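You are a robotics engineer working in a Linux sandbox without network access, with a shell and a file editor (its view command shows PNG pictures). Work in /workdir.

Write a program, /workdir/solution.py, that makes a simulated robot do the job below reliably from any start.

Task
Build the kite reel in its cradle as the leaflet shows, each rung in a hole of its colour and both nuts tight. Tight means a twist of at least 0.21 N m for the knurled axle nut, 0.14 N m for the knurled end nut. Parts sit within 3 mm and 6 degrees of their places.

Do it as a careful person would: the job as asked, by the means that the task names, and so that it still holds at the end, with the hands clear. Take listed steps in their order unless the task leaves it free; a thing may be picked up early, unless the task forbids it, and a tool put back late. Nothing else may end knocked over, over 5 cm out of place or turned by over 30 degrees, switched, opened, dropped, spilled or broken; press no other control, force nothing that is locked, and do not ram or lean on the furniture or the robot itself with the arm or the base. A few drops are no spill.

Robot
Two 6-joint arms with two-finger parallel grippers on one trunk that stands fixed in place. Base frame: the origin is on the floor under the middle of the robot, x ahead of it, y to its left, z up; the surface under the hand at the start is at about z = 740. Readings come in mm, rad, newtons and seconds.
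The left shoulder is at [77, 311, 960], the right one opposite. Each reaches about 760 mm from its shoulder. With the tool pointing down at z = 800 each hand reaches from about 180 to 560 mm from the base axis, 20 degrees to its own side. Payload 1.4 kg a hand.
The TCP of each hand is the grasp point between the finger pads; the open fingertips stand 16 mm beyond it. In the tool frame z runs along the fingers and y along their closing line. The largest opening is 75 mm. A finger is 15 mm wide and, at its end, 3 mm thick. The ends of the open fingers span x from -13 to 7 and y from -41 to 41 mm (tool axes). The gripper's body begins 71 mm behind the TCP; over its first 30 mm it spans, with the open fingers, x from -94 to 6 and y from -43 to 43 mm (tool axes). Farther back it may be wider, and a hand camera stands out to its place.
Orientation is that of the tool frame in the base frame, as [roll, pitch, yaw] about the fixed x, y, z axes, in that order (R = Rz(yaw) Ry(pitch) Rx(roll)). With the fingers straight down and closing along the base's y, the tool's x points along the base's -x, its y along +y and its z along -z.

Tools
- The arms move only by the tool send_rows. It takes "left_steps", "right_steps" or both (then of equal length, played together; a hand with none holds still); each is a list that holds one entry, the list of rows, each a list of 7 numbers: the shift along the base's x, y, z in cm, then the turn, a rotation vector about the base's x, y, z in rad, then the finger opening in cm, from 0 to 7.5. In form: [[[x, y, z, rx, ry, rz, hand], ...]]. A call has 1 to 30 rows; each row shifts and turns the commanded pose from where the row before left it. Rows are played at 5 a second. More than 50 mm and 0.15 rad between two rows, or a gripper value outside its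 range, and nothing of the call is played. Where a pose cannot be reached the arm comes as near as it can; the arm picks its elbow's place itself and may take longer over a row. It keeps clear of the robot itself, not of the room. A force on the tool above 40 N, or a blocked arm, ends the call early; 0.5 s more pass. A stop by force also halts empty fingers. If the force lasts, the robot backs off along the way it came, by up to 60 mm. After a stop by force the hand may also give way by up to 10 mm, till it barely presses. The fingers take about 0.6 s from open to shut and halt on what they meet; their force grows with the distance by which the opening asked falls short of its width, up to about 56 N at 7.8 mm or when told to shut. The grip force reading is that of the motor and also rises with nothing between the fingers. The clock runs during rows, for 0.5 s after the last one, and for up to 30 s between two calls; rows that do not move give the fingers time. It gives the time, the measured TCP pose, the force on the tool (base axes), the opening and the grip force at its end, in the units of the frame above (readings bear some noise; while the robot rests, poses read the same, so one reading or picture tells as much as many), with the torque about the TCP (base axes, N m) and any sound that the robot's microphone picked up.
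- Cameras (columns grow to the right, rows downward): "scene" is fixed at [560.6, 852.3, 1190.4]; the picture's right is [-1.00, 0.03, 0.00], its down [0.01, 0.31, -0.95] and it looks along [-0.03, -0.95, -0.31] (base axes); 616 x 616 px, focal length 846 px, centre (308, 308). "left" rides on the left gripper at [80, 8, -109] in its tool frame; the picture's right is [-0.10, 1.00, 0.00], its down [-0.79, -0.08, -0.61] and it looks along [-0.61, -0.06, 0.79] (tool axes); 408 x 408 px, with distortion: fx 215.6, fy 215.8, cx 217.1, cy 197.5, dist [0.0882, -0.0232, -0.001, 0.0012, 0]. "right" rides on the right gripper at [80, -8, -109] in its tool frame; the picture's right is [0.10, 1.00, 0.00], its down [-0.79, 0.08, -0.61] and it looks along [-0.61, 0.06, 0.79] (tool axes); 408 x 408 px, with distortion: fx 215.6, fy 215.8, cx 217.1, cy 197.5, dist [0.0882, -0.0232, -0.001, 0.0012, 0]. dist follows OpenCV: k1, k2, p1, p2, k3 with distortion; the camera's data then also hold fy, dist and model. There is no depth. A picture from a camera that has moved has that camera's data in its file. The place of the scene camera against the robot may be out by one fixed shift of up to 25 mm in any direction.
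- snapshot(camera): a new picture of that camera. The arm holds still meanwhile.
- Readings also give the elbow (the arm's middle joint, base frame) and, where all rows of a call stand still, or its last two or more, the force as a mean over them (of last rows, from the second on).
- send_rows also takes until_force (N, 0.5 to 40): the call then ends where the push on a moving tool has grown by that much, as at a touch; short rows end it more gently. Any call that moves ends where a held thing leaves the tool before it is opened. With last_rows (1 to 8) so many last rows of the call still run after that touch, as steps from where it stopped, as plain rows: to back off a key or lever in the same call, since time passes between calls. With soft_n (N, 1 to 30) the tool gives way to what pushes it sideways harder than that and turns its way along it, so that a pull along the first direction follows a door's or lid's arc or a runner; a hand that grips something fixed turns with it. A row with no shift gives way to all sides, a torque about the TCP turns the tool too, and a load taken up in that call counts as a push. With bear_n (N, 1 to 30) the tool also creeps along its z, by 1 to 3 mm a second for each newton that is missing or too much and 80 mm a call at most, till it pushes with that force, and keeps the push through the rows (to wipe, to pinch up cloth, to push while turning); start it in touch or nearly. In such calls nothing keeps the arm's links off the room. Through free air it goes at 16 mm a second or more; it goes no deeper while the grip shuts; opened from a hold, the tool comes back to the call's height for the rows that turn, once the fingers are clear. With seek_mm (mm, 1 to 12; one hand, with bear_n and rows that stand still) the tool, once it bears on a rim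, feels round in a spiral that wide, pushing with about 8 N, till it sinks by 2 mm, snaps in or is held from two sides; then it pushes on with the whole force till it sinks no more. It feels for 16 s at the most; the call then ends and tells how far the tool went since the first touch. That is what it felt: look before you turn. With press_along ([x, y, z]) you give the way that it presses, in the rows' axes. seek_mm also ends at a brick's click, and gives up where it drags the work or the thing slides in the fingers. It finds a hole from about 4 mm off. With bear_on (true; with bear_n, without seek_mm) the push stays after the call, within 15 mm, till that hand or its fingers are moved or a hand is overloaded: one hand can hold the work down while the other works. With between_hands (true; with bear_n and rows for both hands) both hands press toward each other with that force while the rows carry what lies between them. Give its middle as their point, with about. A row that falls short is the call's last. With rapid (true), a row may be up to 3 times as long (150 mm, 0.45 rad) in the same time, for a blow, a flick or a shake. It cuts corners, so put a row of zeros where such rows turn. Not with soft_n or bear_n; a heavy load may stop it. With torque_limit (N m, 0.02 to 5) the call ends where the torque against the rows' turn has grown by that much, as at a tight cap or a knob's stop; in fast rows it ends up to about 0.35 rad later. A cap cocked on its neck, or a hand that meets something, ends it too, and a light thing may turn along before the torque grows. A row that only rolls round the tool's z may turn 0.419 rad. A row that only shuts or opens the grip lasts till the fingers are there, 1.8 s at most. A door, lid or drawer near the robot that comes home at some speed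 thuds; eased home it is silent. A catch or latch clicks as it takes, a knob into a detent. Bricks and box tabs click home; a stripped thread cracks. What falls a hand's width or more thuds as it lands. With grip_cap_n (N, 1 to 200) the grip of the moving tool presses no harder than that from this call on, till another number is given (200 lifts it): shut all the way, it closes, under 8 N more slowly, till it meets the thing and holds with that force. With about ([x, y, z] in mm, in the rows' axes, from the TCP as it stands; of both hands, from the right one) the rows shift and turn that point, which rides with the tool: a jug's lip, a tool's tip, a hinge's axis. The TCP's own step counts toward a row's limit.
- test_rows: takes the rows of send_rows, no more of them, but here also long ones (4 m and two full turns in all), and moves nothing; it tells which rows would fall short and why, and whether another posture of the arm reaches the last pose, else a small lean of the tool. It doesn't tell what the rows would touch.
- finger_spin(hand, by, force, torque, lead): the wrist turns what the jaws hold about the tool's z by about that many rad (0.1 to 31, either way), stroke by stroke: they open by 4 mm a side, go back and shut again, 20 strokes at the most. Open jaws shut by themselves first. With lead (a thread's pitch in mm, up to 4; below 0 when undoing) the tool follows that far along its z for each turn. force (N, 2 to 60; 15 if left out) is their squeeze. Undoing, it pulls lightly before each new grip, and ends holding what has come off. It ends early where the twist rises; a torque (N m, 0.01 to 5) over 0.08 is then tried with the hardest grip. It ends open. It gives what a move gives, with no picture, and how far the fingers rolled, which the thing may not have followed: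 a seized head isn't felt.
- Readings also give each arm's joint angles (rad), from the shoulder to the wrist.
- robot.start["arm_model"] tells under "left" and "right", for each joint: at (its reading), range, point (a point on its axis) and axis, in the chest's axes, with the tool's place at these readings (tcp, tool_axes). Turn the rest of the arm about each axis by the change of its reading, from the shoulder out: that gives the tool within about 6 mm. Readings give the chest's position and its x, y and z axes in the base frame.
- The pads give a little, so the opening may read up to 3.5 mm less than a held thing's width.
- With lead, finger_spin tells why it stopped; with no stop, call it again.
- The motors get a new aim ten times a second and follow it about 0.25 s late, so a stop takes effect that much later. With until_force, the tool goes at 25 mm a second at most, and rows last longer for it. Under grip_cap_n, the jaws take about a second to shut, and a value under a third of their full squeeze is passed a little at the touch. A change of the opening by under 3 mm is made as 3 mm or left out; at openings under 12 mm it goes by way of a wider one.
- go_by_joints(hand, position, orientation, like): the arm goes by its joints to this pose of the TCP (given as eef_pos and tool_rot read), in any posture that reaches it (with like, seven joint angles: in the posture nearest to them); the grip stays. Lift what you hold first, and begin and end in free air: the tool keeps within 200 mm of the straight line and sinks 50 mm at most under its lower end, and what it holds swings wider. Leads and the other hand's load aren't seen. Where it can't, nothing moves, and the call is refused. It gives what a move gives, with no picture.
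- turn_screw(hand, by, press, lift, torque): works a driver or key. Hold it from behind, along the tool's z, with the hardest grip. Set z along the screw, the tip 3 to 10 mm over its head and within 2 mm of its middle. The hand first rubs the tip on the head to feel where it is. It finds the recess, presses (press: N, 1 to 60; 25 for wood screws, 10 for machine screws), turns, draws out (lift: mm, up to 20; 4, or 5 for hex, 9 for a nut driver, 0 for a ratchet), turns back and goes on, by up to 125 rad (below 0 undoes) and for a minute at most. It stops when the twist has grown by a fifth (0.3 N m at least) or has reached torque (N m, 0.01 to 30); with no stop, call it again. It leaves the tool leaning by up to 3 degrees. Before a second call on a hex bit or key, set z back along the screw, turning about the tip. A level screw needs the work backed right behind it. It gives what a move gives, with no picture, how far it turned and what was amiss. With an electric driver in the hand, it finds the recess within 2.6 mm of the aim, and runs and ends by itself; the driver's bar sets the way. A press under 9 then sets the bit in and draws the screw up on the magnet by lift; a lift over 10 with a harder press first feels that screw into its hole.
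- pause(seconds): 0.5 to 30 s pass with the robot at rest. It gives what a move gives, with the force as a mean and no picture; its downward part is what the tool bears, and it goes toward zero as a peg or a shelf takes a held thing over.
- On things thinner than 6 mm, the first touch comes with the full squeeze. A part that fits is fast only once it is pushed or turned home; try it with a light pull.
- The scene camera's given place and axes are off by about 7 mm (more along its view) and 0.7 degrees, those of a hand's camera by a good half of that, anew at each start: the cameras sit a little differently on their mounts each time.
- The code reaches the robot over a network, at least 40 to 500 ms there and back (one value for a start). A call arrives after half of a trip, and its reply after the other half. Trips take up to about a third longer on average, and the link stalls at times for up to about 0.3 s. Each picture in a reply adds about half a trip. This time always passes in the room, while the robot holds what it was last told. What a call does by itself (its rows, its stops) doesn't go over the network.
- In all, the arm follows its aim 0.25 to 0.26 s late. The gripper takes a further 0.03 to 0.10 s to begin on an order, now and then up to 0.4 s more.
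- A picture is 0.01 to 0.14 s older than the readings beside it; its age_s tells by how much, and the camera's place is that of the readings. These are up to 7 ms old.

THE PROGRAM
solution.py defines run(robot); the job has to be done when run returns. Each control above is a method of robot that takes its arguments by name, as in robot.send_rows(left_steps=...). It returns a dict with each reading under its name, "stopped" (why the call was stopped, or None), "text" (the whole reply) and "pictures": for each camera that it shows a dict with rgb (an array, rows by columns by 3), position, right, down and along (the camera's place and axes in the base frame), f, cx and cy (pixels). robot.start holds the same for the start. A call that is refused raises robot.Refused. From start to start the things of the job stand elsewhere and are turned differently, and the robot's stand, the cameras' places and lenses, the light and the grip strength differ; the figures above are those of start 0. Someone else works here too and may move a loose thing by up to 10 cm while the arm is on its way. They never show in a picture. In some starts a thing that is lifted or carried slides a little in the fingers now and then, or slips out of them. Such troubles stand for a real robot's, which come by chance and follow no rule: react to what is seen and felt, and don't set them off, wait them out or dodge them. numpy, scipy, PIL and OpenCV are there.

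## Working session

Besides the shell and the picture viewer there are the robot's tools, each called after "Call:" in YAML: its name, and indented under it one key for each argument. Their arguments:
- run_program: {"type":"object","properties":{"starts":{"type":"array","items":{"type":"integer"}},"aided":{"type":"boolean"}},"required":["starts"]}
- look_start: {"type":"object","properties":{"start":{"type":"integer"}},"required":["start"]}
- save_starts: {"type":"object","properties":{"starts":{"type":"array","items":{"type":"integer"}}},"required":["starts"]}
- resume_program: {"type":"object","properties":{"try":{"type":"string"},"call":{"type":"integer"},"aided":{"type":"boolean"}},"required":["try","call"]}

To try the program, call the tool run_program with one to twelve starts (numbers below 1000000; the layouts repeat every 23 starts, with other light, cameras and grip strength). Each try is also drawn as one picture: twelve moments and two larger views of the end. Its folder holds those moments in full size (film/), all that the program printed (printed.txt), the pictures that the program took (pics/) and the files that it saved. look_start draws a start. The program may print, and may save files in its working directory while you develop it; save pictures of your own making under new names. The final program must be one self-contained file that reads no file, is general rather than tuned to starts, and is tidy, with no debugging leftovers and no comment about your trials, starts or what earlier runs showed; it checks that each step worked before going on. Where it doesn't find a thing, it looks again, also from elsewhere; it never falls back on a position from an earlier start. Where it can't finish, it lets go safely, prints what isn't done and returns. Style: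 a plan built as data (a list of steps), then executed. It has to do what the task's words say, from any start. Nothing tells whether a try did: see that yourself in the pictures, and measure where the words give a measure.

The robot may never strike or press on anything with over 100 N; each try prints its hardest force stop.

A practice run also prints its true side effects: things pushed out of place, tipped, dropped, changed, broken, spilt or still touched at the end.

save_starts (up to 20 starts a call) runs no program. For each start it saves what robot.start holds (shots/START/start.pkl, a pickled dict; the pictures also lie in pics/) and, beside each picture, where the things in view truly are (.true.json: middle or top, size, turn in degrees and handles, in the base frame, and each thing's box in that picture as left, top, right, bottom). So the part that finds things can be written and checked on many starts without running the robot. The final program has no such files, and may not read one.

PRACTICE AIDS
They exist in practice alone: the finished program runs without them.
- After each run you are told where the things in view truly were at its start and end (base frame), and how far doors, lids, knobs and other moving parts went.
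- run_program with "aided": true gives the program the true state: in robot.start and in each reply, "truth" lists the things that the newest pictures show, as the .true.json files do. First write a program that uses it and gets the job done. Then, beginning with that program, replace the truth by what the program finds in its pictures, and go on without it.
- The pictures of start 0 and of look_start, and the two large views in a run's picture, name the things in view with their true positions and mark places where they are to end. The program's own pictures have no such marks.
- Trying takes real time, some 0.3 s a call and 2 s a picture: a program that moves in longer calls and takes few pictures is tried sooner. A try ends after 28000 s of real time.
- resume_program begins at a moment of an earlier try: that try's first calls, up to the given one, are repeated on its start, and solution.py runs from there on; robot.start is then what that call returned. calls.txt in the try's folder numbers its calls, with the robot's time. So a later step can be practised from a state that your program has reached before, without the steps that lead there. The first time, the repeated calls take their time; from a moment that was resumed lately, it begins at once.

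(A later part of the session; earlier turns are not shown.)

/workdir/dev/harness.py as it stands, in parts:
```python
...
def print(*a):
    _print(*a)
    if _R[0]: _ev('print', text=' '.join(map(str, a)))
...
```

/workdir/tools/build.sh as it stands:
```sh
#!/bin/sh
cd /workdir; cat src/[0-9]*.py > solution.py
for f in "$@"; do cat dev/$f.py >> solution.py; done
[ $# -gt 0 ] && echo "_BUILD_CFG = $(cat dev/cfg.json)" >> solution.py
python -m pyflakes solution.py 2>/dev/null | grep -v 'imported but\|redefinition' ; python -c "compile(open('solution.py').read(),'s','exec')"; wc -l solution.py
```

View /tmp/m.png

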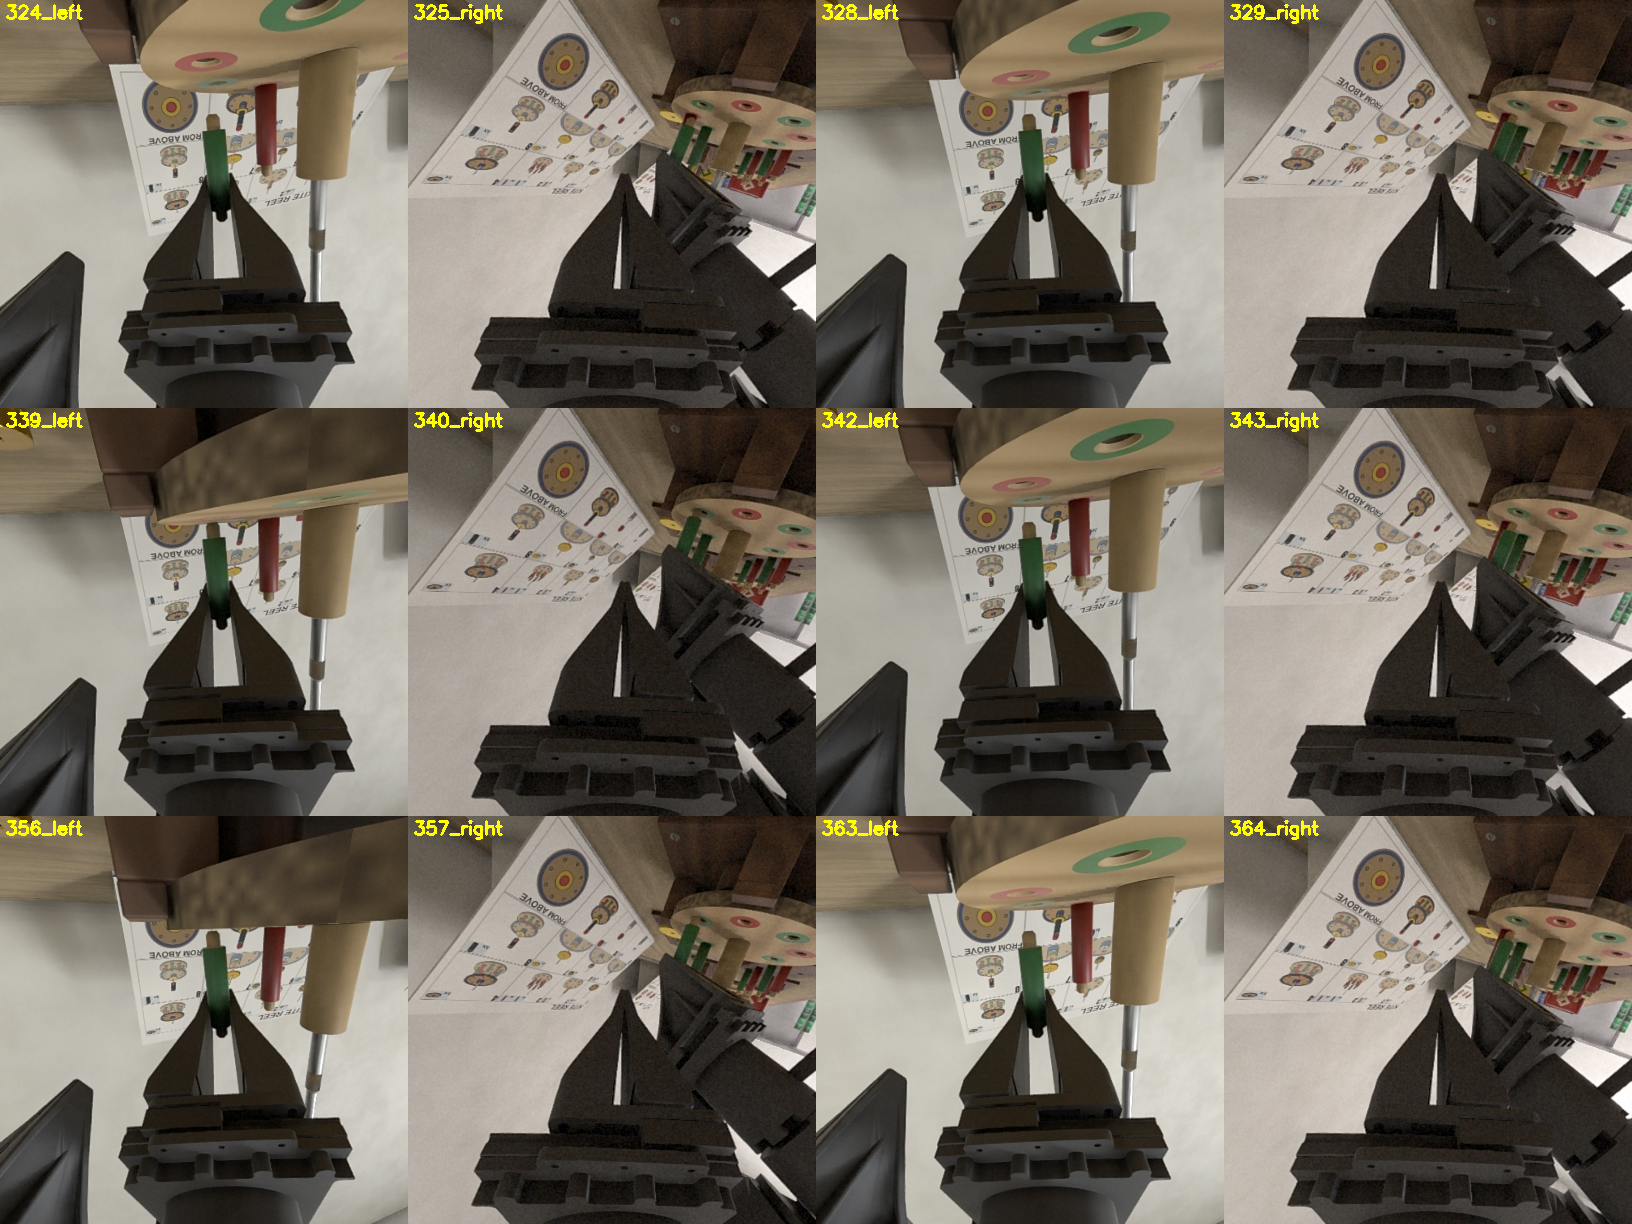

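```bash
cd /workdir && cat > /tmp/c3.py <<'E'
import sys,glob,numpy as np,cv2
run=sys.argv[1]; specs=sys.argv[2].split(','); cols=int(sys.argv[3]); half=int(sys.argv[4])
ims=[]
for s in specs:
    i,cx,cy=map(int,s.split(':'))
    f=glob.glob(f'runs/{run}/pics/{i:03d}_*.png')[0]
    im=cv2.imread(f); im=cv2.copyMakeBorder(im,half,half,half,half,0)[cy:cy+2*half,cx:cx+2*half]
    im=cv2.resize(im,(400,400),interpolation=cv2.INTER_CUBIC)[::-1,::-1].copy()
    im=np.clip((im/255.)**0.65*255,0,255).astype(np.uint8)
    cv2.putText(im,f.split('/')[-1][:-4],(5,18),0,0.6,(0,255,255),2); ims.append(im)
while len(ims)%cols: ims.append(0*ims[0])
cv2.imwrite('/tmp/m.png',np.vstack([np.hstack(ims[k:k+cols]) for k in range(0,len(ims),cols)]))
E
python /tmp/c3.py 032_start172 325:300:130,329:300:130,340:300:130,343:300:130,357:300:130,364:300:130,373:300:130,409:300:130 4 50; cat dev/harness.py | head -150
```

```text
# ---- dev harness (not part of the final program) ----
import pickle as _pk, time as _tm, traceback as _tb, os as _os, json as _js, sys as _sys, copy as _cp, functools as _ft
_EV = []; _CK = {}; _R = [None]
class _Rec:
    def __init__(s, robot, n=0):
        s._r = robot; s.start = robot.start; s.Refused = robot.Refused; s.log = {n: ('start', {}, s.strip(robot.start))}; s.n = n
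    def strip(s, rep):
        d = {k: v for k, v in rep.items() if k != 'text' or rep.get('stopped') or 'icrophone' in v or 'ound' in v or 'out of reach' in v}
        if 'pictures' in d: d['pictures'] = {c: dict(p, rgb=cv2.imencode('.png', np.asarray(p['rgb']))[1]) for c, p in d['pictures'].items()}
        return d
    def __getattr__(s, name):
        if name.startswith('__'): raise AttributeError(name)
        def call(**kw):
            rep = getattr(s._r, name)(**kw); s.n += 1
            s.log[s.n] = (name, kw, s.strip(rep))
            if 'text' in s.log[s.n][2]: _ev('text', text=rep['text'])
            return rep
        return call
def _ev(what, **kw): _EV.append(dict(kw, what=what, n=_R[0].n))
def _name(drums):
    return 'rings' if drums is RINGS else 'axle' if drums is AXLE else next((k.name for k in KIT if k.drums is drums), '?')
def _wrap(owner, name, after):
    f = owner[name] if isinstance(owner, dict) else getattr(owner, name)
    @_ft.wraps(f)
    def g(*a, **k):
        n0 = _R[0].n if _R[0] else 0
        try: r = f(*a, **k)
        except Exception as e:
            _ev('raise', fn=name, text=repr(e), n0=n0); raise
        after(r, n0, *a, **k); return r
    if isinstance(owner, dict): owner[name] = g
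    else: setattr(owner, name, g)
def _looked(v, n0, arm): v.n = _R[0].n; _ev('view', hand=arm.hand, gap=v.gap, slack=v.slack)
_wrap(Arm, 'look', _looked)
_print = print
def print(*a):
    _print(*a)
    if _R[0]: _ev('print', text=' '.join(map(str, a)))
_fit = fit_poses
def fit_poses(views, subjects, anchored=True):
    before = [s.pose for s in subjects]; _fit(views, subjects, anchored)
    if _sys._getframe(1).f_code.co_name != 'examine': _ev('fit', fn=_sys._getframe(1).f_code.co_name, views=[v.n for v in views], anchored=anchored, subjects=[
        dict(name=_name(s.drums), before=b, pose=s.pose, spread=s.spread, search=s.search, support=s.support, score=agreement(s), screens=[(x.corners.astype('f4'), x.faces.astype('f4')) for x in s.screens]) for s, b in zip(subjects, before)])
_G = globals()
_wrap(_G, 'lower', lambda r, n0, arm, goal, snags: _ev('lower', left=r, n0=n0, goal=goal, snags=snags, hand=arm.hand))
_wrap(_G, 'work_in', lambda r, n0, *a: _ev('work_in', left=r))
_wrap(_G, 'take', lambda r, n0, shop, c: _ev('take', n0=n0, hand=c.arm.hand, name=c.part.kind.name, gap=c.arm.gap, grasp=c.arm.grasp, cost=c.cost, pose=c.part.pose, grip=c.grip))
_wrap(_G, 'sits', lambda r, n0, *a, **k: _ev('sits', ok=r))
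_wrap(_G, 'is_home', lambda r, n0, *a: _ev('home', ok=r))
_wrap(_G, 'tighten', lambda r, n0, *a: _ev('tighten', ok=r, n0=n0))
_wring = wring; _PROBED = set()
def wring(arm, nut, stroke, thread, firm):
    if nut.kind.name not in _PROBED and _CFG.get('probe'): _PROBED.add(nut.kind.name); _ev('probe', stopped=_wring(arm, nut, stroke, thread, True))
    return _wring(arm, nut, stroke, thread, firm)
_wrap(_G, 'watch', lambda r, n0, *a: _ev('watch', n0=n0))
_wrap(_G, 'drag', lambda r, n0, shop, w: _ev('drag', n0=n0, tools=w.tools, pull=w.pull, name=w.part.kind.name, hand=w.arm.hand))
_wrap(_G, 'insert', lambda r, n0, *a: _ev('insert', n0=n0))
_wrap(_G, 'bring_near', lambda r, n0, shop, part, s: _ev('bring', n0=n0, name=part.kind.name))
_wrap(Workshop, 'find_again', lambda r, n0, shop, part: _ev('found', n0=n0, was=part.pose, parts=[(p.kind.name, p.pose) for p in shop.loose(part.kind)]))
_wrap(_G, 'put', lambda r, n0, *a: _ev('put', n0=n0))
_wrap(_G, 'set_down', lambda r, n0, *a: _ev('set_down', n0=n0))
_wrap(Workshop, 'take_stock', lambda r, n0, shop: _ev('stock', n0=n0, parts=[(p.kind.name, p.pose, p.fitted) for p in shop.parts], missing=[k.name for k in shop.missing()]))
def _state(shop):
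    return dict(disc=shop.disc, bench=vars(shop.bench), parts=[(p.kind.name, p.pose, p.fitted) for p in shop.parts],
                arms={a.hand: dict(errors=a.model.errors, wood=a.model.wood, mount=a.model.read_mount, slack=a.slack, opening=a.opening) for a in shop.arms})
def _restore(robot, st):
    shop = Workshop.__new__(Workshop); shop.arms = []; shop.views = []; shop.unseen = []; shop.tried = []; shop.disc = st['disc']
    shop.bench = BenchMap.__new__(BenchMap); vars(shop.bench).update(st['bench'])
    if 'room' in st['bench']: shop.bench.bare = vars(shop.bench).pop('room') > 0
    shop.parts = [Part({k.name: k for k in KIT}[n], p, fitted=f) for n, p, f in st['parts']]
    for h in ('right', 'left'):
        a = Arm.__new__(Arm); d = st['arms'][h]; a.robot, a.hand, a.model, a.load, a.grasp, a.slack, a.opening = robot, h, ArmModel(h), None, None, d['slack'], d['opening']
        a.model.read_mount, a.model.wood = d['mount'], d['wood']; a.model.set(d['errors']); a.note(robot.start); a.sync(); shop.arms.append(a)
    return shop
_carry_out = carry_out; _CFG = {}; _PLAN = []
class _Stop(Exception): pass
def carry_out(shop, step):
    _PLAN[:] = _PLAN or [str(s) for s in make_plan(shop.disc)]; k = _PLAN.index(str(step)) - 1
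    _CK[k] = (_R[0].n, _state(shop)); _ev('step', k=k, name=str(step))
    if k >= _CFG.get('until', 99): raise _Stop()
    if k in _CFG.get('skip', ()): return
    if _CFG.get('once'): 
        try: return step.do(shop)
        except Trouble as e: print('TROUBLE', step, e); raise _Stop()
    return _carry_out(shop, step)
_run = run
def run(robot):
    _CFG.update(_BUILD_CFG); t = _tm.process_time()
    try:
        if 'resume' in _CFG:
            n, st = _pk.load(open('/workdir/runs/%s/ckpt.pkl' % _CFG['resume'], 'rb'))[_CFG['from']]
            _R[0] = rec = _Rec(robot, n); shop = _restore(rec, st); _PLAN[:] = map(str, make_plan(_pk.load(open('/workdir/runs/%s/ckpt.pkl' % _CFG['resume'], 'rb'))[0][1]['disc']))
            if 'exec' in _CFG: exec(open(_CFG['exec']).read(), dict(_G, shop=shop, robot=rec))
            for step in make_plan(_pk.load(open('/workdir/runs/%s/ckpt.pkl' % _CFG['resume'], 'rb'))[0][1]['disc'])[_CFG['from'] + 1:]: carry_out(shop, step)
        else:
            _R[0] = rec = _Rec(robot); _run(rec)
    except _Stop: pass
    except Exception: print(_tb.format_exc()[-900:])
    print('calls', rec.n, 'cpu %.0f' % (_tm.process_time() - t), 'last step', max(_CK, default=None))
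    _pk.dump(rec.log, open('log.pkl', 'wb')); _pk.dump(_EV, open('ev.pkl', 'wb')); _pk.dump(_CK, open('ckpt.pkl', 'wb'))
```

View /tmp/m.png

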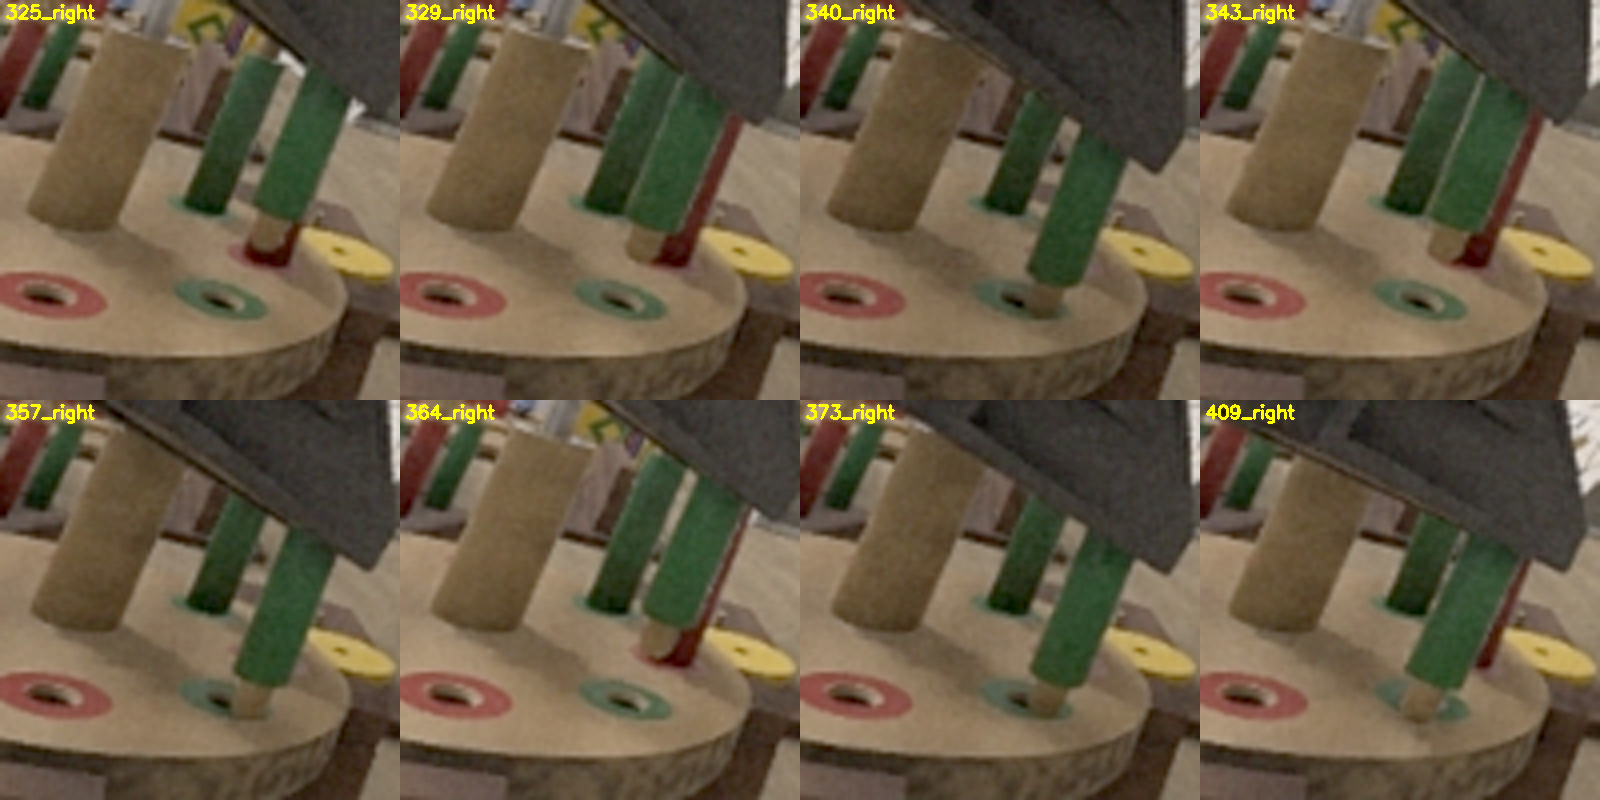

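```bash
cd /workdir && python - <<'E'
import cv2,numpy as np
ims=[cv2.resize(cv2.imread(f'runs/032_start172/film/{n}.png')[150:480,130:616],None,fx=1.6,fy=1.6,interpolation=cv2.INTER_CUBIC) for n in ('07_896s','08_1056s')]
cv2.imwrite('/tmp/m.png',np.clip((np.hstack(ims)/255.)**0.7*255,0,255).astype(np.uint8))
E
echo '{"until":4,"once":true}' > dev/cfg.json && sh tools/build.sh harness
```

```text
2354 solution.py
```

View /tmp/m.png

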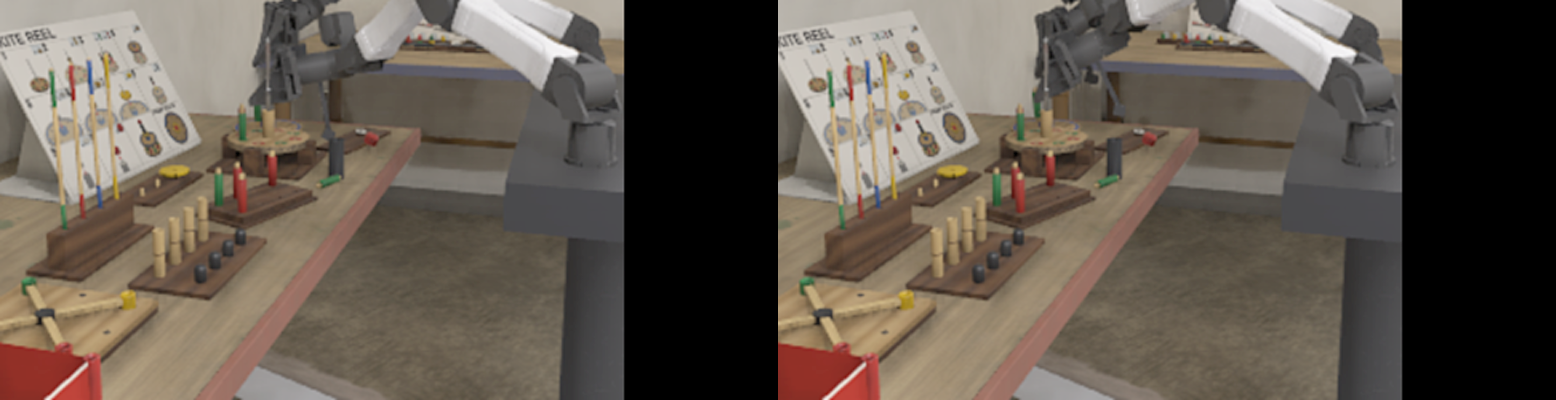

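Call:
run_program:
  starts: [172,195]
  aided: true

```text
start 172: the program crashed; ended at 0 s after 0 calls; force stops 0; side effects: none; picture: runs/033_start172/film.png
truly, at the start (base frame, mm): red rung middle [549.0, 361.0, 782.0], turned -111.0 degrees; green rung middle [535.0, 321.0, 782.0], turned -111.0 degrees; red rung middle [505.0, 243.0, 782.0], turned -111.0 degrees; green rung middle [565.0, 265.0, 782.0], turned -111.0 degrees; red rung middle [580.0, 304.0, 782.0], turned -111.0 degrees; green rung middle [520.0, 282.0, 782.0], turned -111.0 degrees; red rung middle [550.0, 226.0, 782.0], turned -111.0 degrees; green rung middle [594.0, 344.0, 782.0], turned -111.0 degrees; top cheek middle [709.0, -192.0, 752.0], turned 87.0 degrees; hub tube middle [721.0, 265.0, 773.0], turned -96.0 degrees; steel washer middle [526.0, -82.0, 757.0], turned -104.0 degrees; finger guard middle [740.0, 197.0, 757.0], turned -91.0 degrees; rubber sleeve middle [471.0, 93.0, 775.0], turned -117.0 degrees; nylon washer middle [502.0, -179.0, 757.0], turned -104.0 degrees; knurled end nut middle [468.0, -136.0, 755.0], turned -66.0 degrees; rung stand middle [550.0, 293.0, 748.0], turned -111.0 degrees
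truly, at the end (base frame, mm): red rung middle [549.0, 361.0, 782.0], turned -111.0 degrees; green rung middle [535.0, 321.0, 782.0], turned -111.0 degrees; red rung middle [505.0, 243.0, 782.0], turned -111.0 degrees; green rung middle [565.0, 265.0, 782.0], turned -111.0 degrees; red rung middle [580.0, 304.0, 782.0], turned -111.0 degrees; green rung middle [520.0, 282.0, 782.0], turned -111.0 degrees; red rung middle [550.0, 226.0, 782.0], turned -111.0 degrees; green rung middle [594.0, 344.0, 782.0], turned -111.0 degrees; top cheek middle [709.0, -192.0, 752.0], turned 87.0 degrees; hub tube middle [721.0, 265.0, 773.0], turned -96.0 degrees; steel washer middle [526.0, -82.0, 757.0], turned -104.0 degrees; finger guard middle [740.0, 197.0, 757.0], turned -91.0 degrees; rubber sleeve middle [471.0, 93.0, 775.0], turned -117.0 degrees; nylon washer middle [502.0, -179.0, 757.0], turned -104.0 degrees; knurled end nut middle [468.0, -136.0, 755.0], turned -66.0 degrees; rung stand middle [550.0, 293.0, 748.0], turned -111.0 degrees
Traceback (most recent call last):
  File "solution.py", line 2354, in <module>
    _BUILD_CFG = {"until":4,"once":true}
                                   ^^^^
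NameError: name 'true' is not defined. Did you mean: 'True'?

start 195: the program crashed; ended at 0 s after 0 calls; force stops 0; side effects: none; picture: runs/033_start195/film.png
truly, at the start (base frame, mm): red rung middle [549.0, 361.0, 782.0], turned -111.0 degrees; green rung middle [535.0, 321.0, 782.0], turned -111.0 degrees; red rung middle [505.0, 243.0, 782.0], turned -111.0 degrees; green rung middle [565.0, 265.0, 782.0], turned -111.0 degrees; red rung middle [580.0, 304.0, 782.0], turned -111.0 degrees; green rung middle [520.0, 282.0, 782.0], turned -111.0 degrees; red rung middle [550.0, 226.0, 782.0], turned -111.0 degrees; green rung middle [594.0, 344.0, 782.0], turned -111.0 degrees; top cheek middle [709.0, -192.0, 752.0], turned 87.0 degrees; hub tube middle [721.0, 265.0, 773.0], turned -96.0 degrees; steel washer middle [526.0, -82.0, 757.0], turned -104.0 degrees; finger guard middle [740.0, 197.0, 757.0], turned -91.0 degrees; rubber sleeve middle [471.0, 93.0, 775.0], turned -117.0 degrees; nylon washer middle [502.0, -179.0, 757.0], turned -104.0 degrees; knurled axle nut middle [749.0, -50.0, 747.0], turned 48.0 degrees; knurled end nut middle [468.0, -136.0, 755.0], turned -66.0 degrees
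truly, at the end (base frame, mm): red rung middle [549.0, 361.0, 782.0], turned -111.0 degrees; green rung middle [535.0, 321.0, 782.0], turned -111.0 degrees; red rung middle [505.0, 243.0, 782.0], turned -111.0 degrees; green rung middle [565.0, 265.0, 782.0], turned -111.0 degrees; red rung middle [580.0, 304.0, 782.0], turned -111.0 degrees; green rung middle [520.0, 282.0, 782.0], turned -111.0 degrees; red rung middle [550.0, 226.0, 782.0], turned -111.0 degrees; green rung middle [594.0, 344.0, 782.0], turned -111.0 degrees; top cheek middle [709.0, -192.0, 752.0], turned 87.0 degrees; hub tube middle [721.0, 265.0, 773.0], turned -96.0 degrees; steel washer middle [526.0, -82.0, 757.0], turned -104.0 degrees; finger guard middle [740.0, 197.0, 757.0], turned -91.0 degrees; rubber sleeve middle [471.0, 93.0, 775.0], turned -117.0 degrees; nylon washer middle [502.0, -179.0, 757.0], turned -104.0 degrees; knurled axle nut middle [749.0, -50.0, 747.0], turned 48.0 degrees; knurled end nut middle [468.0, -136.0, 755.0], turned -66.0 degrees
Traceback (most recent call last):
  File "solution.py", line 2354, in <module>
    _BUILD_CFG = {"until":4,"once":true}
                                   ^^^^
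NameError: name 'true' is not defined. Did you mean: 'True'?
```

```bash
cd /workdir && echo '{"until":4}' > dev/cfg.json && sh tools/build.sh harness && python -c "import runpy; runpy.run_path('solution.py'); print('ok')"
```

```text
2354 solution.py
ok
```

Call:
run_program:
  starts: [172]
  aided: true

```text
start 172: the program ran to its end; ended at 3070 s after 1408 calls; force stops 0; side effects: none; picture: runs/034_start172/film.png
truly, at the start (base frame, mm): red rung middle [549.0, 361.0, 782.0], turned -111.0 degrees; green rung middle [535.0, 321.0, 782.0], turned -111.0 degrees; red rung middle [505.0, 243.0, 782.0], turned -111.0 degrees; green rung middle [565.0, 265.0, 782.0], turned -111.0 degrees; red rung middle [580.0, 304.0, 782.0], turned -111.0 degrees; green rung middle [520.0, 282.0, 782.0], turned -111.0 degrees; red rung middle [550.0, 226.0, 782.0], turned -111.0 degrees; green rung middle [594.0, 344.0, 782.0], turned -111.0 degrees; top cheek middle [709.0, -192.0, 752.0], turned 87.0 degrees; hub tube middle [721.0, 265.0, 773.0], turned -96.0 degrees; steel washer middle [526.0, -82.0, 757.0], turned -104.0 degrees; finger guard middle [740.0, 197.0, 757.0], turned -91.0 degrees; rubber sleeve middle [471.0, 93.0, 775.0], turned -117.0 degrees; nylon washer middle [502.0, -179.0, 757.0], turned -104.0 degrees; knurled end nut middle [468.0, -136.0, 755.0], turned -66.0 degrees; rung stand middle [550.0, 293.0, 748.0], turned -111.0 degrees
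truly, at the end (base frame, mm): red rung middle [673.0, 49.0, 817.0], turned -162.0 degrees; green rung middle [624.0, 9.0, 799.0], turned -65.0 degrees; red rung middle [682.0, 90.0, 799.0], turned 24.0 degrees; green rung middle [464.0, 38.0, 747.0], turned 145.0 degrees; red rung middle [580.0, 305.0, 782.0], turned -111.0 degrees; green rung middle [658.0, 86.0, 817.0], turned -154.0 degrees; red rung middle [639.0, 32.0, 799.0], turned 105.0 degrees; green rung middle [657.0, 12.0, 817.0], turned -92.0 degrees; top cheek middle [709.0, -192.0, 752.0], turned 87.0 degrees; hub tube middle [620.0, 50.0, 817.0], turned -160.0 degrees; steel washer middle [526.0, -82.0, 757.0], turned -104.0 degrees; finger guard middle [740.0, 197.0, 757.0], turned -91.0 degrees; rubber sleeve middle [474.0, 95.0, 775.0], turned -106.0 degrees; nylon washer middle [502.0, -179.0, 757.0], turned -104.0 degrees; knurled axle nut middle [670.0, -88.0, 747.0], turned 57.0 degrees; knurled end nut middle [468.0, -136.0, 755.0], turned -66.0 degrees
Could not gather the far parts yet: the axle nut is no longer where it was.
Could not fit the hub tube yet: the hub tube does not sit in its place.
Could not fit the red rung in hole 6 yet: the red rung does not sit in its place.
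Could not fit the red rung in hole 6 yet: the red rung does not sit in its place.
Backing off, as the green rung does not go in.
Could not fit the green rung in hole 5 yet: the green rung cannot be seated from this grip.
Backing off, as the green rung has swung in the fingers.
Could not fit the green rung in hole 5 yet: the green rung cannot be seated from this grip.
Backing off, as the green rung has swung in the fingers.
Could not fit the green rung in hole 5 yet: the green rung cannot be seated from this grip.
Backing off, as the green rung has swung in the fingers.
Could not fit the green rung in hole 5 yet: the green rung cannot be seated from this grip.
Backing off, as the green rung does not go in.
Could not fit the green rung in hole 5 yet: the green rung does not sit in its place.
Stopped: . Not done: fit the red rung in hole 0; fit the red rung in hole 4; fit the green rung in hole 1; fit the green rung in hole 3; fit the red rung in hole 2; fit the top cheek; fit the steel washer; fit the axle nut; tighten the axle nut; fit the finger guard; fit the rubber sleeve; fit the nylon washer; fit the end nut; tighten the end nut.
calls 1408 cpu 655 last step 4
```

```bash
cd /workdir && cp /tmp/solution_032.py solution.py && cat dev/ev.py | head -60 && python dev/ev.py 034_start172 0 1 | head -120
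```

```text
import glob,pickle,sys,time,os,json
for f in sorted(glob.glob('/workdir/src/[0-9]*.py')): exec(compile(open(f).read(),f,'exec'))
np.set_printoptions(linewidth=220,suppress=True,precision=1)
from PIL import Image, ImageDraw
exec(open('/workdir/dev/layouts.py').read())
KN={k.name:k for k in KIT}
TN={'knurled axle nut':'axle nut','knurled end nut':'end nut'}
class Fake:
    def __init__(s,start): s.start=start
class Run:
    def __init__(s,name):
        d=glob.glob(f'/workdir/runs/{name}*')[0]; s.name=os.path.basename(d); s.start=int(s.name.split('start')[1].split('_')[0])
        s.log=pickle.load(open(d+'/log.pkl','rb')); s.ev=pickle.load(open(d+'/ev.pkl','rb')); s.ck=pickle.load(open(d+'/ckpt.pkl','rb'))
        s.st=s.ck[min(s.ck)][1]; s.disc=s.st['disc']; s.model={}
        for h,a in s.st['arms'].items():
            m=s.model[h]=ArmModel(h); m.read_mount,m.wood=a['mount'],a['wood']; m.set(a['errors'])
        s.vinfo={e['n']:e for e in s.ev if e['what']=='view'}
        lay=s.start%23; xy=[v[1] for v in LAYOUTS.values() if v[0]==lay][0]
        t=shift(xy[0],xy[1],DISC_TOP)@turn(Z,rad(-45) if lay==0 else 0); t=t@turn(Z,np.round(rotation_between(t,s.disc)[2]/(np.pi/2))*np.pi/2)
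        s.G=s.disc@inverse(t)
    def view(s,n):
        i=s.vinfo[n]; p=dict(s.log[n][2]['pictures'][i['hand']]); p['rgb']=cv2.imdecode(p['rgb'],1)
        v=View(p,s.model[i['hand']],i['hand'],i['gap'],i['slack']); v.rgb=p['rgb']; v.n=n; v.truth=s.log[n][2].get('truth') or []; return v
    def truth(s,ns,name,near):
        T=[t for n in ns for t in s.log[n][2].get('truth') or [] if TN.get(t['name'],t['name'])==name]
        if not T: return None
        t=min(T,key=lambda t:norm(carry(s.G,np.array([t['centre']],float))[0]-near)); return dict(t,at=carry(s.G,np.array([t['centre']],float))[0])
    def subjects(s,e,after=False):
        return [Subject({'rings':RINGS,'axle':AXLE,'?':SLEEVED_AXLE}.get(u['name']) or KN[u['name']].drums,u['pose' if after else 'before'],u['spread'] if np.ndim(u['spread'])==2 else np.diag(u['spread']),[Solid(c,f.astype(float)) for c,f in u['screens']],u.get('search',(9,))) for u in e['subjects']]
    def tool(s,n,h):
        while h+'_eef_pos' not in s.log[n][2]: n-=1
        r=s.log[n][2]; T=shift(r[h+'_eef_pos']); T[:3,:3]=Rotation.from_euler('xyz',r[h+'_tool_rot']).as_matrix(); m=s.model[h]; return m.tool(m.true_joints(T))
    def crops(s,e,half=60,size=300,subjects=None):
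        S=subjects or s.subjects(e,True); ims=[]
        for n in e['views']:
            v=s.view(n); marks=[(v.project(carry(u.pose,Trace(v,u.drums,u.pose,[*u.screens,*(b for o in S if o is not u for b in o.solids)]).points)),c) for u,c in zip(S,[(255,0,255),(0,255,255)])]
            ims.append(crop(v,v.project(place(S[0].pose)-[0,0,10]),half,marks,size,'%s %d'%(s.name[9:],n)))
        return ims
_SRC=open('/workdir/src/35_fit.py').read(); exec(_SRC[_SRC.index('def fit_poses'):]+"\n    for (i,k,trace),pixels in zip(traces,outlines(x)): vars(subjects[i]).setdefault('drawn',{})[k]=(pixels,trace.weight/(1+(trace.misfit(pixels)/0.9)**4))\n")
def drawn_crops(views,S,half=36,size=200,label=''):
    ims=[]
    for k,v in enumerate(views):
        marks=[]
        for u,c in zip(S,[(255,0,255),(0,255,255)]):
            if k in u.__dict__.get('drawn',{}): P,w=u.drawn[k]; marks+=[(P[w>0.4],c),(P[w<=0.4],(255,255,0))]
        ims.append(crop(v,v.project(place(S[0].pose)-[0,0,6]),half,marks,size,label+' %d'%v.n))
    return ims
def crop(v,centre,half,marks=(),size=300,label='',gamma=0.75):
    c=np.round(centre).astype(int); k=size/(2*half)
    im=Image.fromarray(v.rgb).crop((c[0]-half,c[1]-half,c[0]+half,c[1]+half)).resize((size,size),Image.BICUBIC).point(lambda x:int(255*(x/255)**gamma)); d=ImageDraw.Draw(im)
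    for P,col in marks:
        for p in (np.reshape(P,(-1,2))+0.5-c+half)*k: d.rectangle([p[0]-.5,p[1]-.5,p[0]+.5,p[1]+.5],fill=col)
    d.text((2,2),label,fill=(255,255,0)); return im
def sheet(ims,cols,out='/tmp/m.png'):
    w,h=ims[0].size; S=Image.new('RGB',(w*cols,h*((len(ims)+cols-1)//cols)))
    for i,m in enumerate(ims): S.paste(m,(w*(i%cols),h*(i//cols)))
    S.save(out)
def f1(v): return '('+','.join('%.1f'%x for x in v)+')'
def show(r,k0=0,k1=99,detail=True):
    k=-1; line=''
0@150 hub tube: R0.66(-4.0,7.1,-7.5) R0.75(-4.6,8.2,-8.8) R0.71(-4.6,7.7,-8.5) |l gap21.4| L0.77/0.76 m4.8 t1/1 e(-1.4,2.4,-2.7) L0.70/0.78 m0.5 t1/1 e(-1.0,2.4,-2.4) v-2.0 W-2.0 HOME S0.69(0.5,0.0,-3.3) dz-4.0 t0 NOTSIT S0.47(1.3,2.0,-3.3) dz-4.0 t1 NOTSIT STOCK@281['hub tube'] S0.46(-0.4,-0.6,-1.9) dz-2.6 t1
1@287 red rung in hole 6: R0.55(0.6,2.8,-2.8) R0.57(0.9,4.3,-7.4) R0.53(0.9,4.1,-7.9) |l gap12.5| L0.49/0.30 m4.5 t1/1 e(-1.8,-0.4,-8.8) L0.52/0.31 m4.7 t1/1 e(-1.8,-0.5,-8.8) L0.42/0.32 m4.8 t1/1 e(-2.1,0.5,-6.5) L0.39/0.30 m4.9 t0/1 e(-1.6,-0.9,-18.1) L0.43/0.31 m4.7 t1/1 e(-2.2,-0.0,2.0) L0.53/0.31 m4.7 t1/1 e(-1.6,-1.0,-8.8) L0.38/0.30 m1.7 t12/1 e(-1.5,-1.4,-8.5) L0.45/0.30 m8.5 t7/1 e(-2.1,0.4,-8.4) L0.34/0.30 m8.0 t25/1 e(-1.0,-3.0,-9.4) L0.35/0.31 m13.3 t23/1 e(-3.0,3.8,-8.6) L0.31/0.30 m1.1 t9/1 e(-1.8,-0.4,-11.8) L0.46/0.30 m8.0 t6/1 e(-1.9,0.0,-8.4) L0.31/0.30 m9.1 t26/1 e(-1.4,-1.7,-12.9) L0.29/0.30 m15.8 t23/1 e(-2.4,1.2,-9.0) L0.49/0.30 m2.0 t1/1 e(-1.3,-1.4,-9.4) L0.39/0.29 m0.6 t1/1 e(-1.4,-1.1,-11.4) L0.42/0.32 m0.7 t1/1 e(-1.8,0.3,-7.2) L0.34/0.29 m1.8 t0/1 e(-1.2,-1.5,-19.5) L0.39/0.30 m0.7 t1/1 e(-1.8,-0.7,2.2) L0.50/0.31 m0.9 t1/1 e(-1.5,-0.8,-9.3) L0.38/0.30 m5.7 t14/1 e(-0.9,-2.8,-9.1) L0.46/0.30 m4.9 t6/1 e(-1.6,-0.7,-9.0) L0.32/0.30 m17.9 t28/1 e(-1.6,-0.2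,-10.2) L0.30/0.30 m12.4 t24/1 e(-2.0,0.6,-9.5) L0.32/0.30 m8.2 t16/1 e(-1.1,-2.0,-12.8) L0.46/0.30 m4.8 t5/1 e(-1.5,-1.1,-9.0) L0.32/0.30 m18.3 t27/1 e(-1.8,0.5,-13.6) L0.29/0.30 m13.1 t25/1 e(-1.9,0.4,-9.8) v-3.4 W-3.4 L0.53/0.67 m0.8 t1/1 e(-1.0,-1.6,-9.7) HOME S0.03(-10.0,-41.4,18.1) dz0.1 t1 NOTSIT S0.11(-12.7,-39.3,15.5) dz-2.5 t2 NOTSIT STOCK@353[] R0.60(-0.3,4.2,-3.7) R0.60(0.5,4.2,-8.0) R0.58(1.6,3.8,-7.3) |l gap12.5| L0.47/0.38 m2.2 t1/1 e(-1.5,-0.1,-9.1) L0.48/0.38 m2.8 t1/1 e(-1.5,-0.1,-9.1) L0.35/0.38 m1.5 t2/1 e(-1.6,-0.0,-6.6) L0.32/0.38 m2.1 t1/1 e(-1.5,0.1,-17.7) L0.41/0.38 m2.5 t1/1 e(-1.9,0.3,1.8) L0.46/0.38 m1.9 t2/1 e(-1.3,-0.7,-9.1) L0.40/0.38 m6.0 t15/1 e(-1.3,-0.7,-8.8) L0.42/0.38 m6.2 t9/1 e(-2.4,2.2,-8.6) L0.35/0.37 m12.7 t25/1 e(-1.4,-0.1,-9.4) L0.37/0.38 m9.9 t23/1 e(-3.3,4.5,-8.7) L0.34/0.38 m3.1 t10/1 e(-1.4,-0.3,-11.2) L0.45/0.38 m6.4 t7/1 e(-1.9,0.8,-8.7) L0.31/0.39 m18.0 t28/1 e(-2.5,2.5,-13.5) L0.35/0.38 m10.4 t22/1 e(-2.9,3.6,-8.9) v-2.4 W-2.4 L0.51/0.78 m0.7 t1/1 e(-0.8,-0.4,-9.4) L0.46/0.76 m0.9 t1/1 e(-0.7,-0.3,-17.1) L0.37/0.78 m0.6 t1/1 e(-0.8,-0.3,-6.5) L0.47/0.76 m1.0 t0/1 e(-0.6,-0.6,-20.6) L0.33/0.76 m0.6 t1/1 e(-1.2,0.2,1.2) L0.52/0.77 m0.9 t0/1 e(-0.5,-1.0,-9.4) L0.44/0.75 m5.5 t11/1 e(-0.6,-0.7,-9.0) L0.50/0.76 m3.8 t7/1 e(-1.1,0.5,-8.9) L0.35/0.74 m16.1 t27/1 e(-0.8,-0.3,-9.7) L0.39/0.73 m9.0 t21/1 e(-1.9,2.6,-9.3) L0.40/0.75 m7.3 t12/1 e(-0.8,0.1,-16.1) L0.43/0.78 m4.7 t7/1 e(-0.6,-0.7,-15.7) L0.31/0.72 m19.3 t29/1 e(-1.4,1.6,-15.1) L0.33/0.76 m9.3 t24/1 e(-2.1,3.2,-11.7) HOME S0.73(0.3,-1.4,-5.3) dz-5.3 t1 NOTSIT S0.64(0.6,-0.5,-3.6) dz-3.6 t0 NOTSIT STOCK@415[] R0.61(-0.7,10.7,-3.0) R0.60(-0.3,10.6,-6.8) R0.59(0.2,10.1,-7.1) |l gap12.5| L0.47/0.33 m3.5 t4/1 e(-2.4,1.2,-9.4) L0.49/0.33 m1.8 t4/1 e(-2.2,0.8,-9.4) L0.37/0.33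 m3.7 t3/1 e(-2.5,1.2,-7.6) L0.37/0.34 m3.4 t4/21 e(10.6,5.5,5.6) L0.24/0.33 m5.0 t1/1 e(-2.8,1.7,2.6) L0.46/0.33 m3.6 t4/1 e(-2.2,0.7,-9.4) L0.40/0.33 m3.3 t10/1 e(-1.6,-0.8,-9.2) L0.43/0.33 m8.5 t11/1 e(-3.2,3.4,-9.0) L0.28/0.33 m11.3 t25/1 e(-2.2,0.8,-9.7) L0.35/0.33 m11.2 t24/1 e(-4.5,6.5,-9.5) L0.33/0.33 m3.3 t9/1 e(-1.8,-0.2,-12.5) L0.43/0.33 m8.4 t11/1 e(-3.1,3.2,-9.0) L0.27/0.32 m9.9 t27/21 e(11.2,3.8,7.9) L0.36/0.32 m12.7 t26/1 e(-4.2,5.7,-10.0) L0.51/0.30 m3.4 t2/3 e(-0.9,-0.3,-7.8) L0.38/0.30 m3.4 t1/3 e(-0.7,-0.8,-10.7) L0.49/0.30 m3.3 t1/3 e(-1.0,-0.1,-7.7) L0.35/0.30 m3.2 t1/3 e(-0.5,-0.9,-19.5) L0.45/0.30 m3.4 t2/3 e(-1.3,0.1,1.1) L0.51/0.30 m3.4 t1/3 e(-0.8,-0.6,-7.8) L0.35/0.29 m4.7 t14/3 e(-0.3,-1.8,-7.6) L0.40/0.30 m7.1 t11/3 e(-1.6,1.5,-7.5) L0.30/0.30 m15.5 t28/3 e(-0.9,0.1,-9.3) L0.32/0.30 m14.9 t22/3 e(-1.2,0.3,-7.6) L0.33/0.29 m10.4 t15/3 e(-1.6,1.6,-10.5) L0.48/0.30 m5.2 t4/3 e(-0.8,-0.6,-7.7) L0.30/0.30 m17.5 t28/3 e(-1.5,1.6,-13.6) L0.29/0.29 m17.0 t27/3 e(-1.0,0.1,-10.3) L0.50/0.30 m1.2 t2/3 e(-0.8,-1.4,-8.0) L0.50/0.30 m1.3 t2/3 e(-0.8,-1.5,-8.0) L0.55/0.27 m1.0 t3/3 e(-1.0,-0.7,-8.0) L0.35/0.30 m1.5 t2/3 e(-0.5,-1.9,-15.7) L0.43/0.30 m1.1 t3/3 e(-1.5,-0.5,2.6) L0.54/0.27 m1.2 t2/3 e(-0.8,-1.5,-8.0) L0.34/0.30 m7.2 t11/3 e(-0.7,-1.5,-7.7) L0.45/0.30 m3.8 t8/3 e(-1.1,-0.4,-7.7) L0.33/0.28 m16.4 t25/3 e(-0.8,-1.0,-8.6) L0.27/0.30 m13.2 t26/3 e(-1.1,-0.4,-7.9) L0.31/0.28 m7.5 t11/3 e(-0.7,-1.3,-10.4) L0.46/0.29 m3.0 t7/3 e(-1.0,-0.8,-7.8) L0.34/0.30 m16.1 t24/3 e(-0.8,-1.1,-8.9) L0.29/0.28 m13.1 t27/3 e(-1.4,0.2,-10.6) v0.9 W0.9 L0.50/0.59 m1.0 t1/2 e(-1.4,-1.2,-9.5) L0.48/0.35 m2.2 t1/2 e(-1.4,-1.4,-9.6) L0.42/0.56 m1.0 t1/2 e(-1.6,-0.9,-4.5) L0.48/0.59 m1.0 t2/2 e(-1.1,-1.8,-20.4) L0.34/0.58 m1.2 t2/2 e(-1.9,-0.7,0.7) L0.52/0.58 m1.1 t1/2 e(-1.2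,-1.8,-9.5) L0.38/0.32 m8.8 t12/2 e(-1.1,-2.1,-9.3) L0.44/0.59 m2.8 t7/2 e(-1.6,-0.7,-9.0) L0.35/0.32 m14.5 t29/2 e(-0.1,-4.6,-10.8) L0.27/0.61 m11.8 t25/2 e(-2.0,0.1,-9.5) L0.40/0.53 m6.4 t8/2 e(-1.2,-1.8,-11.4) L0.42/0.58 m3.5 t8/2 e(-1.5,-0.9,-9.1) L0.36/0.56 m13.5 t27/2 e(-0.2,-4.1,-14.0) L0.25/0.60 m14.5 t28/2 e(-1.6,-1.1,-10.0) HOME S0.68(0.8,-3.3,-5.9) dz-3.9 t2 NOTSIT S0.67(-0.7,-0.2,-2.0) dz-0.0 t7
```

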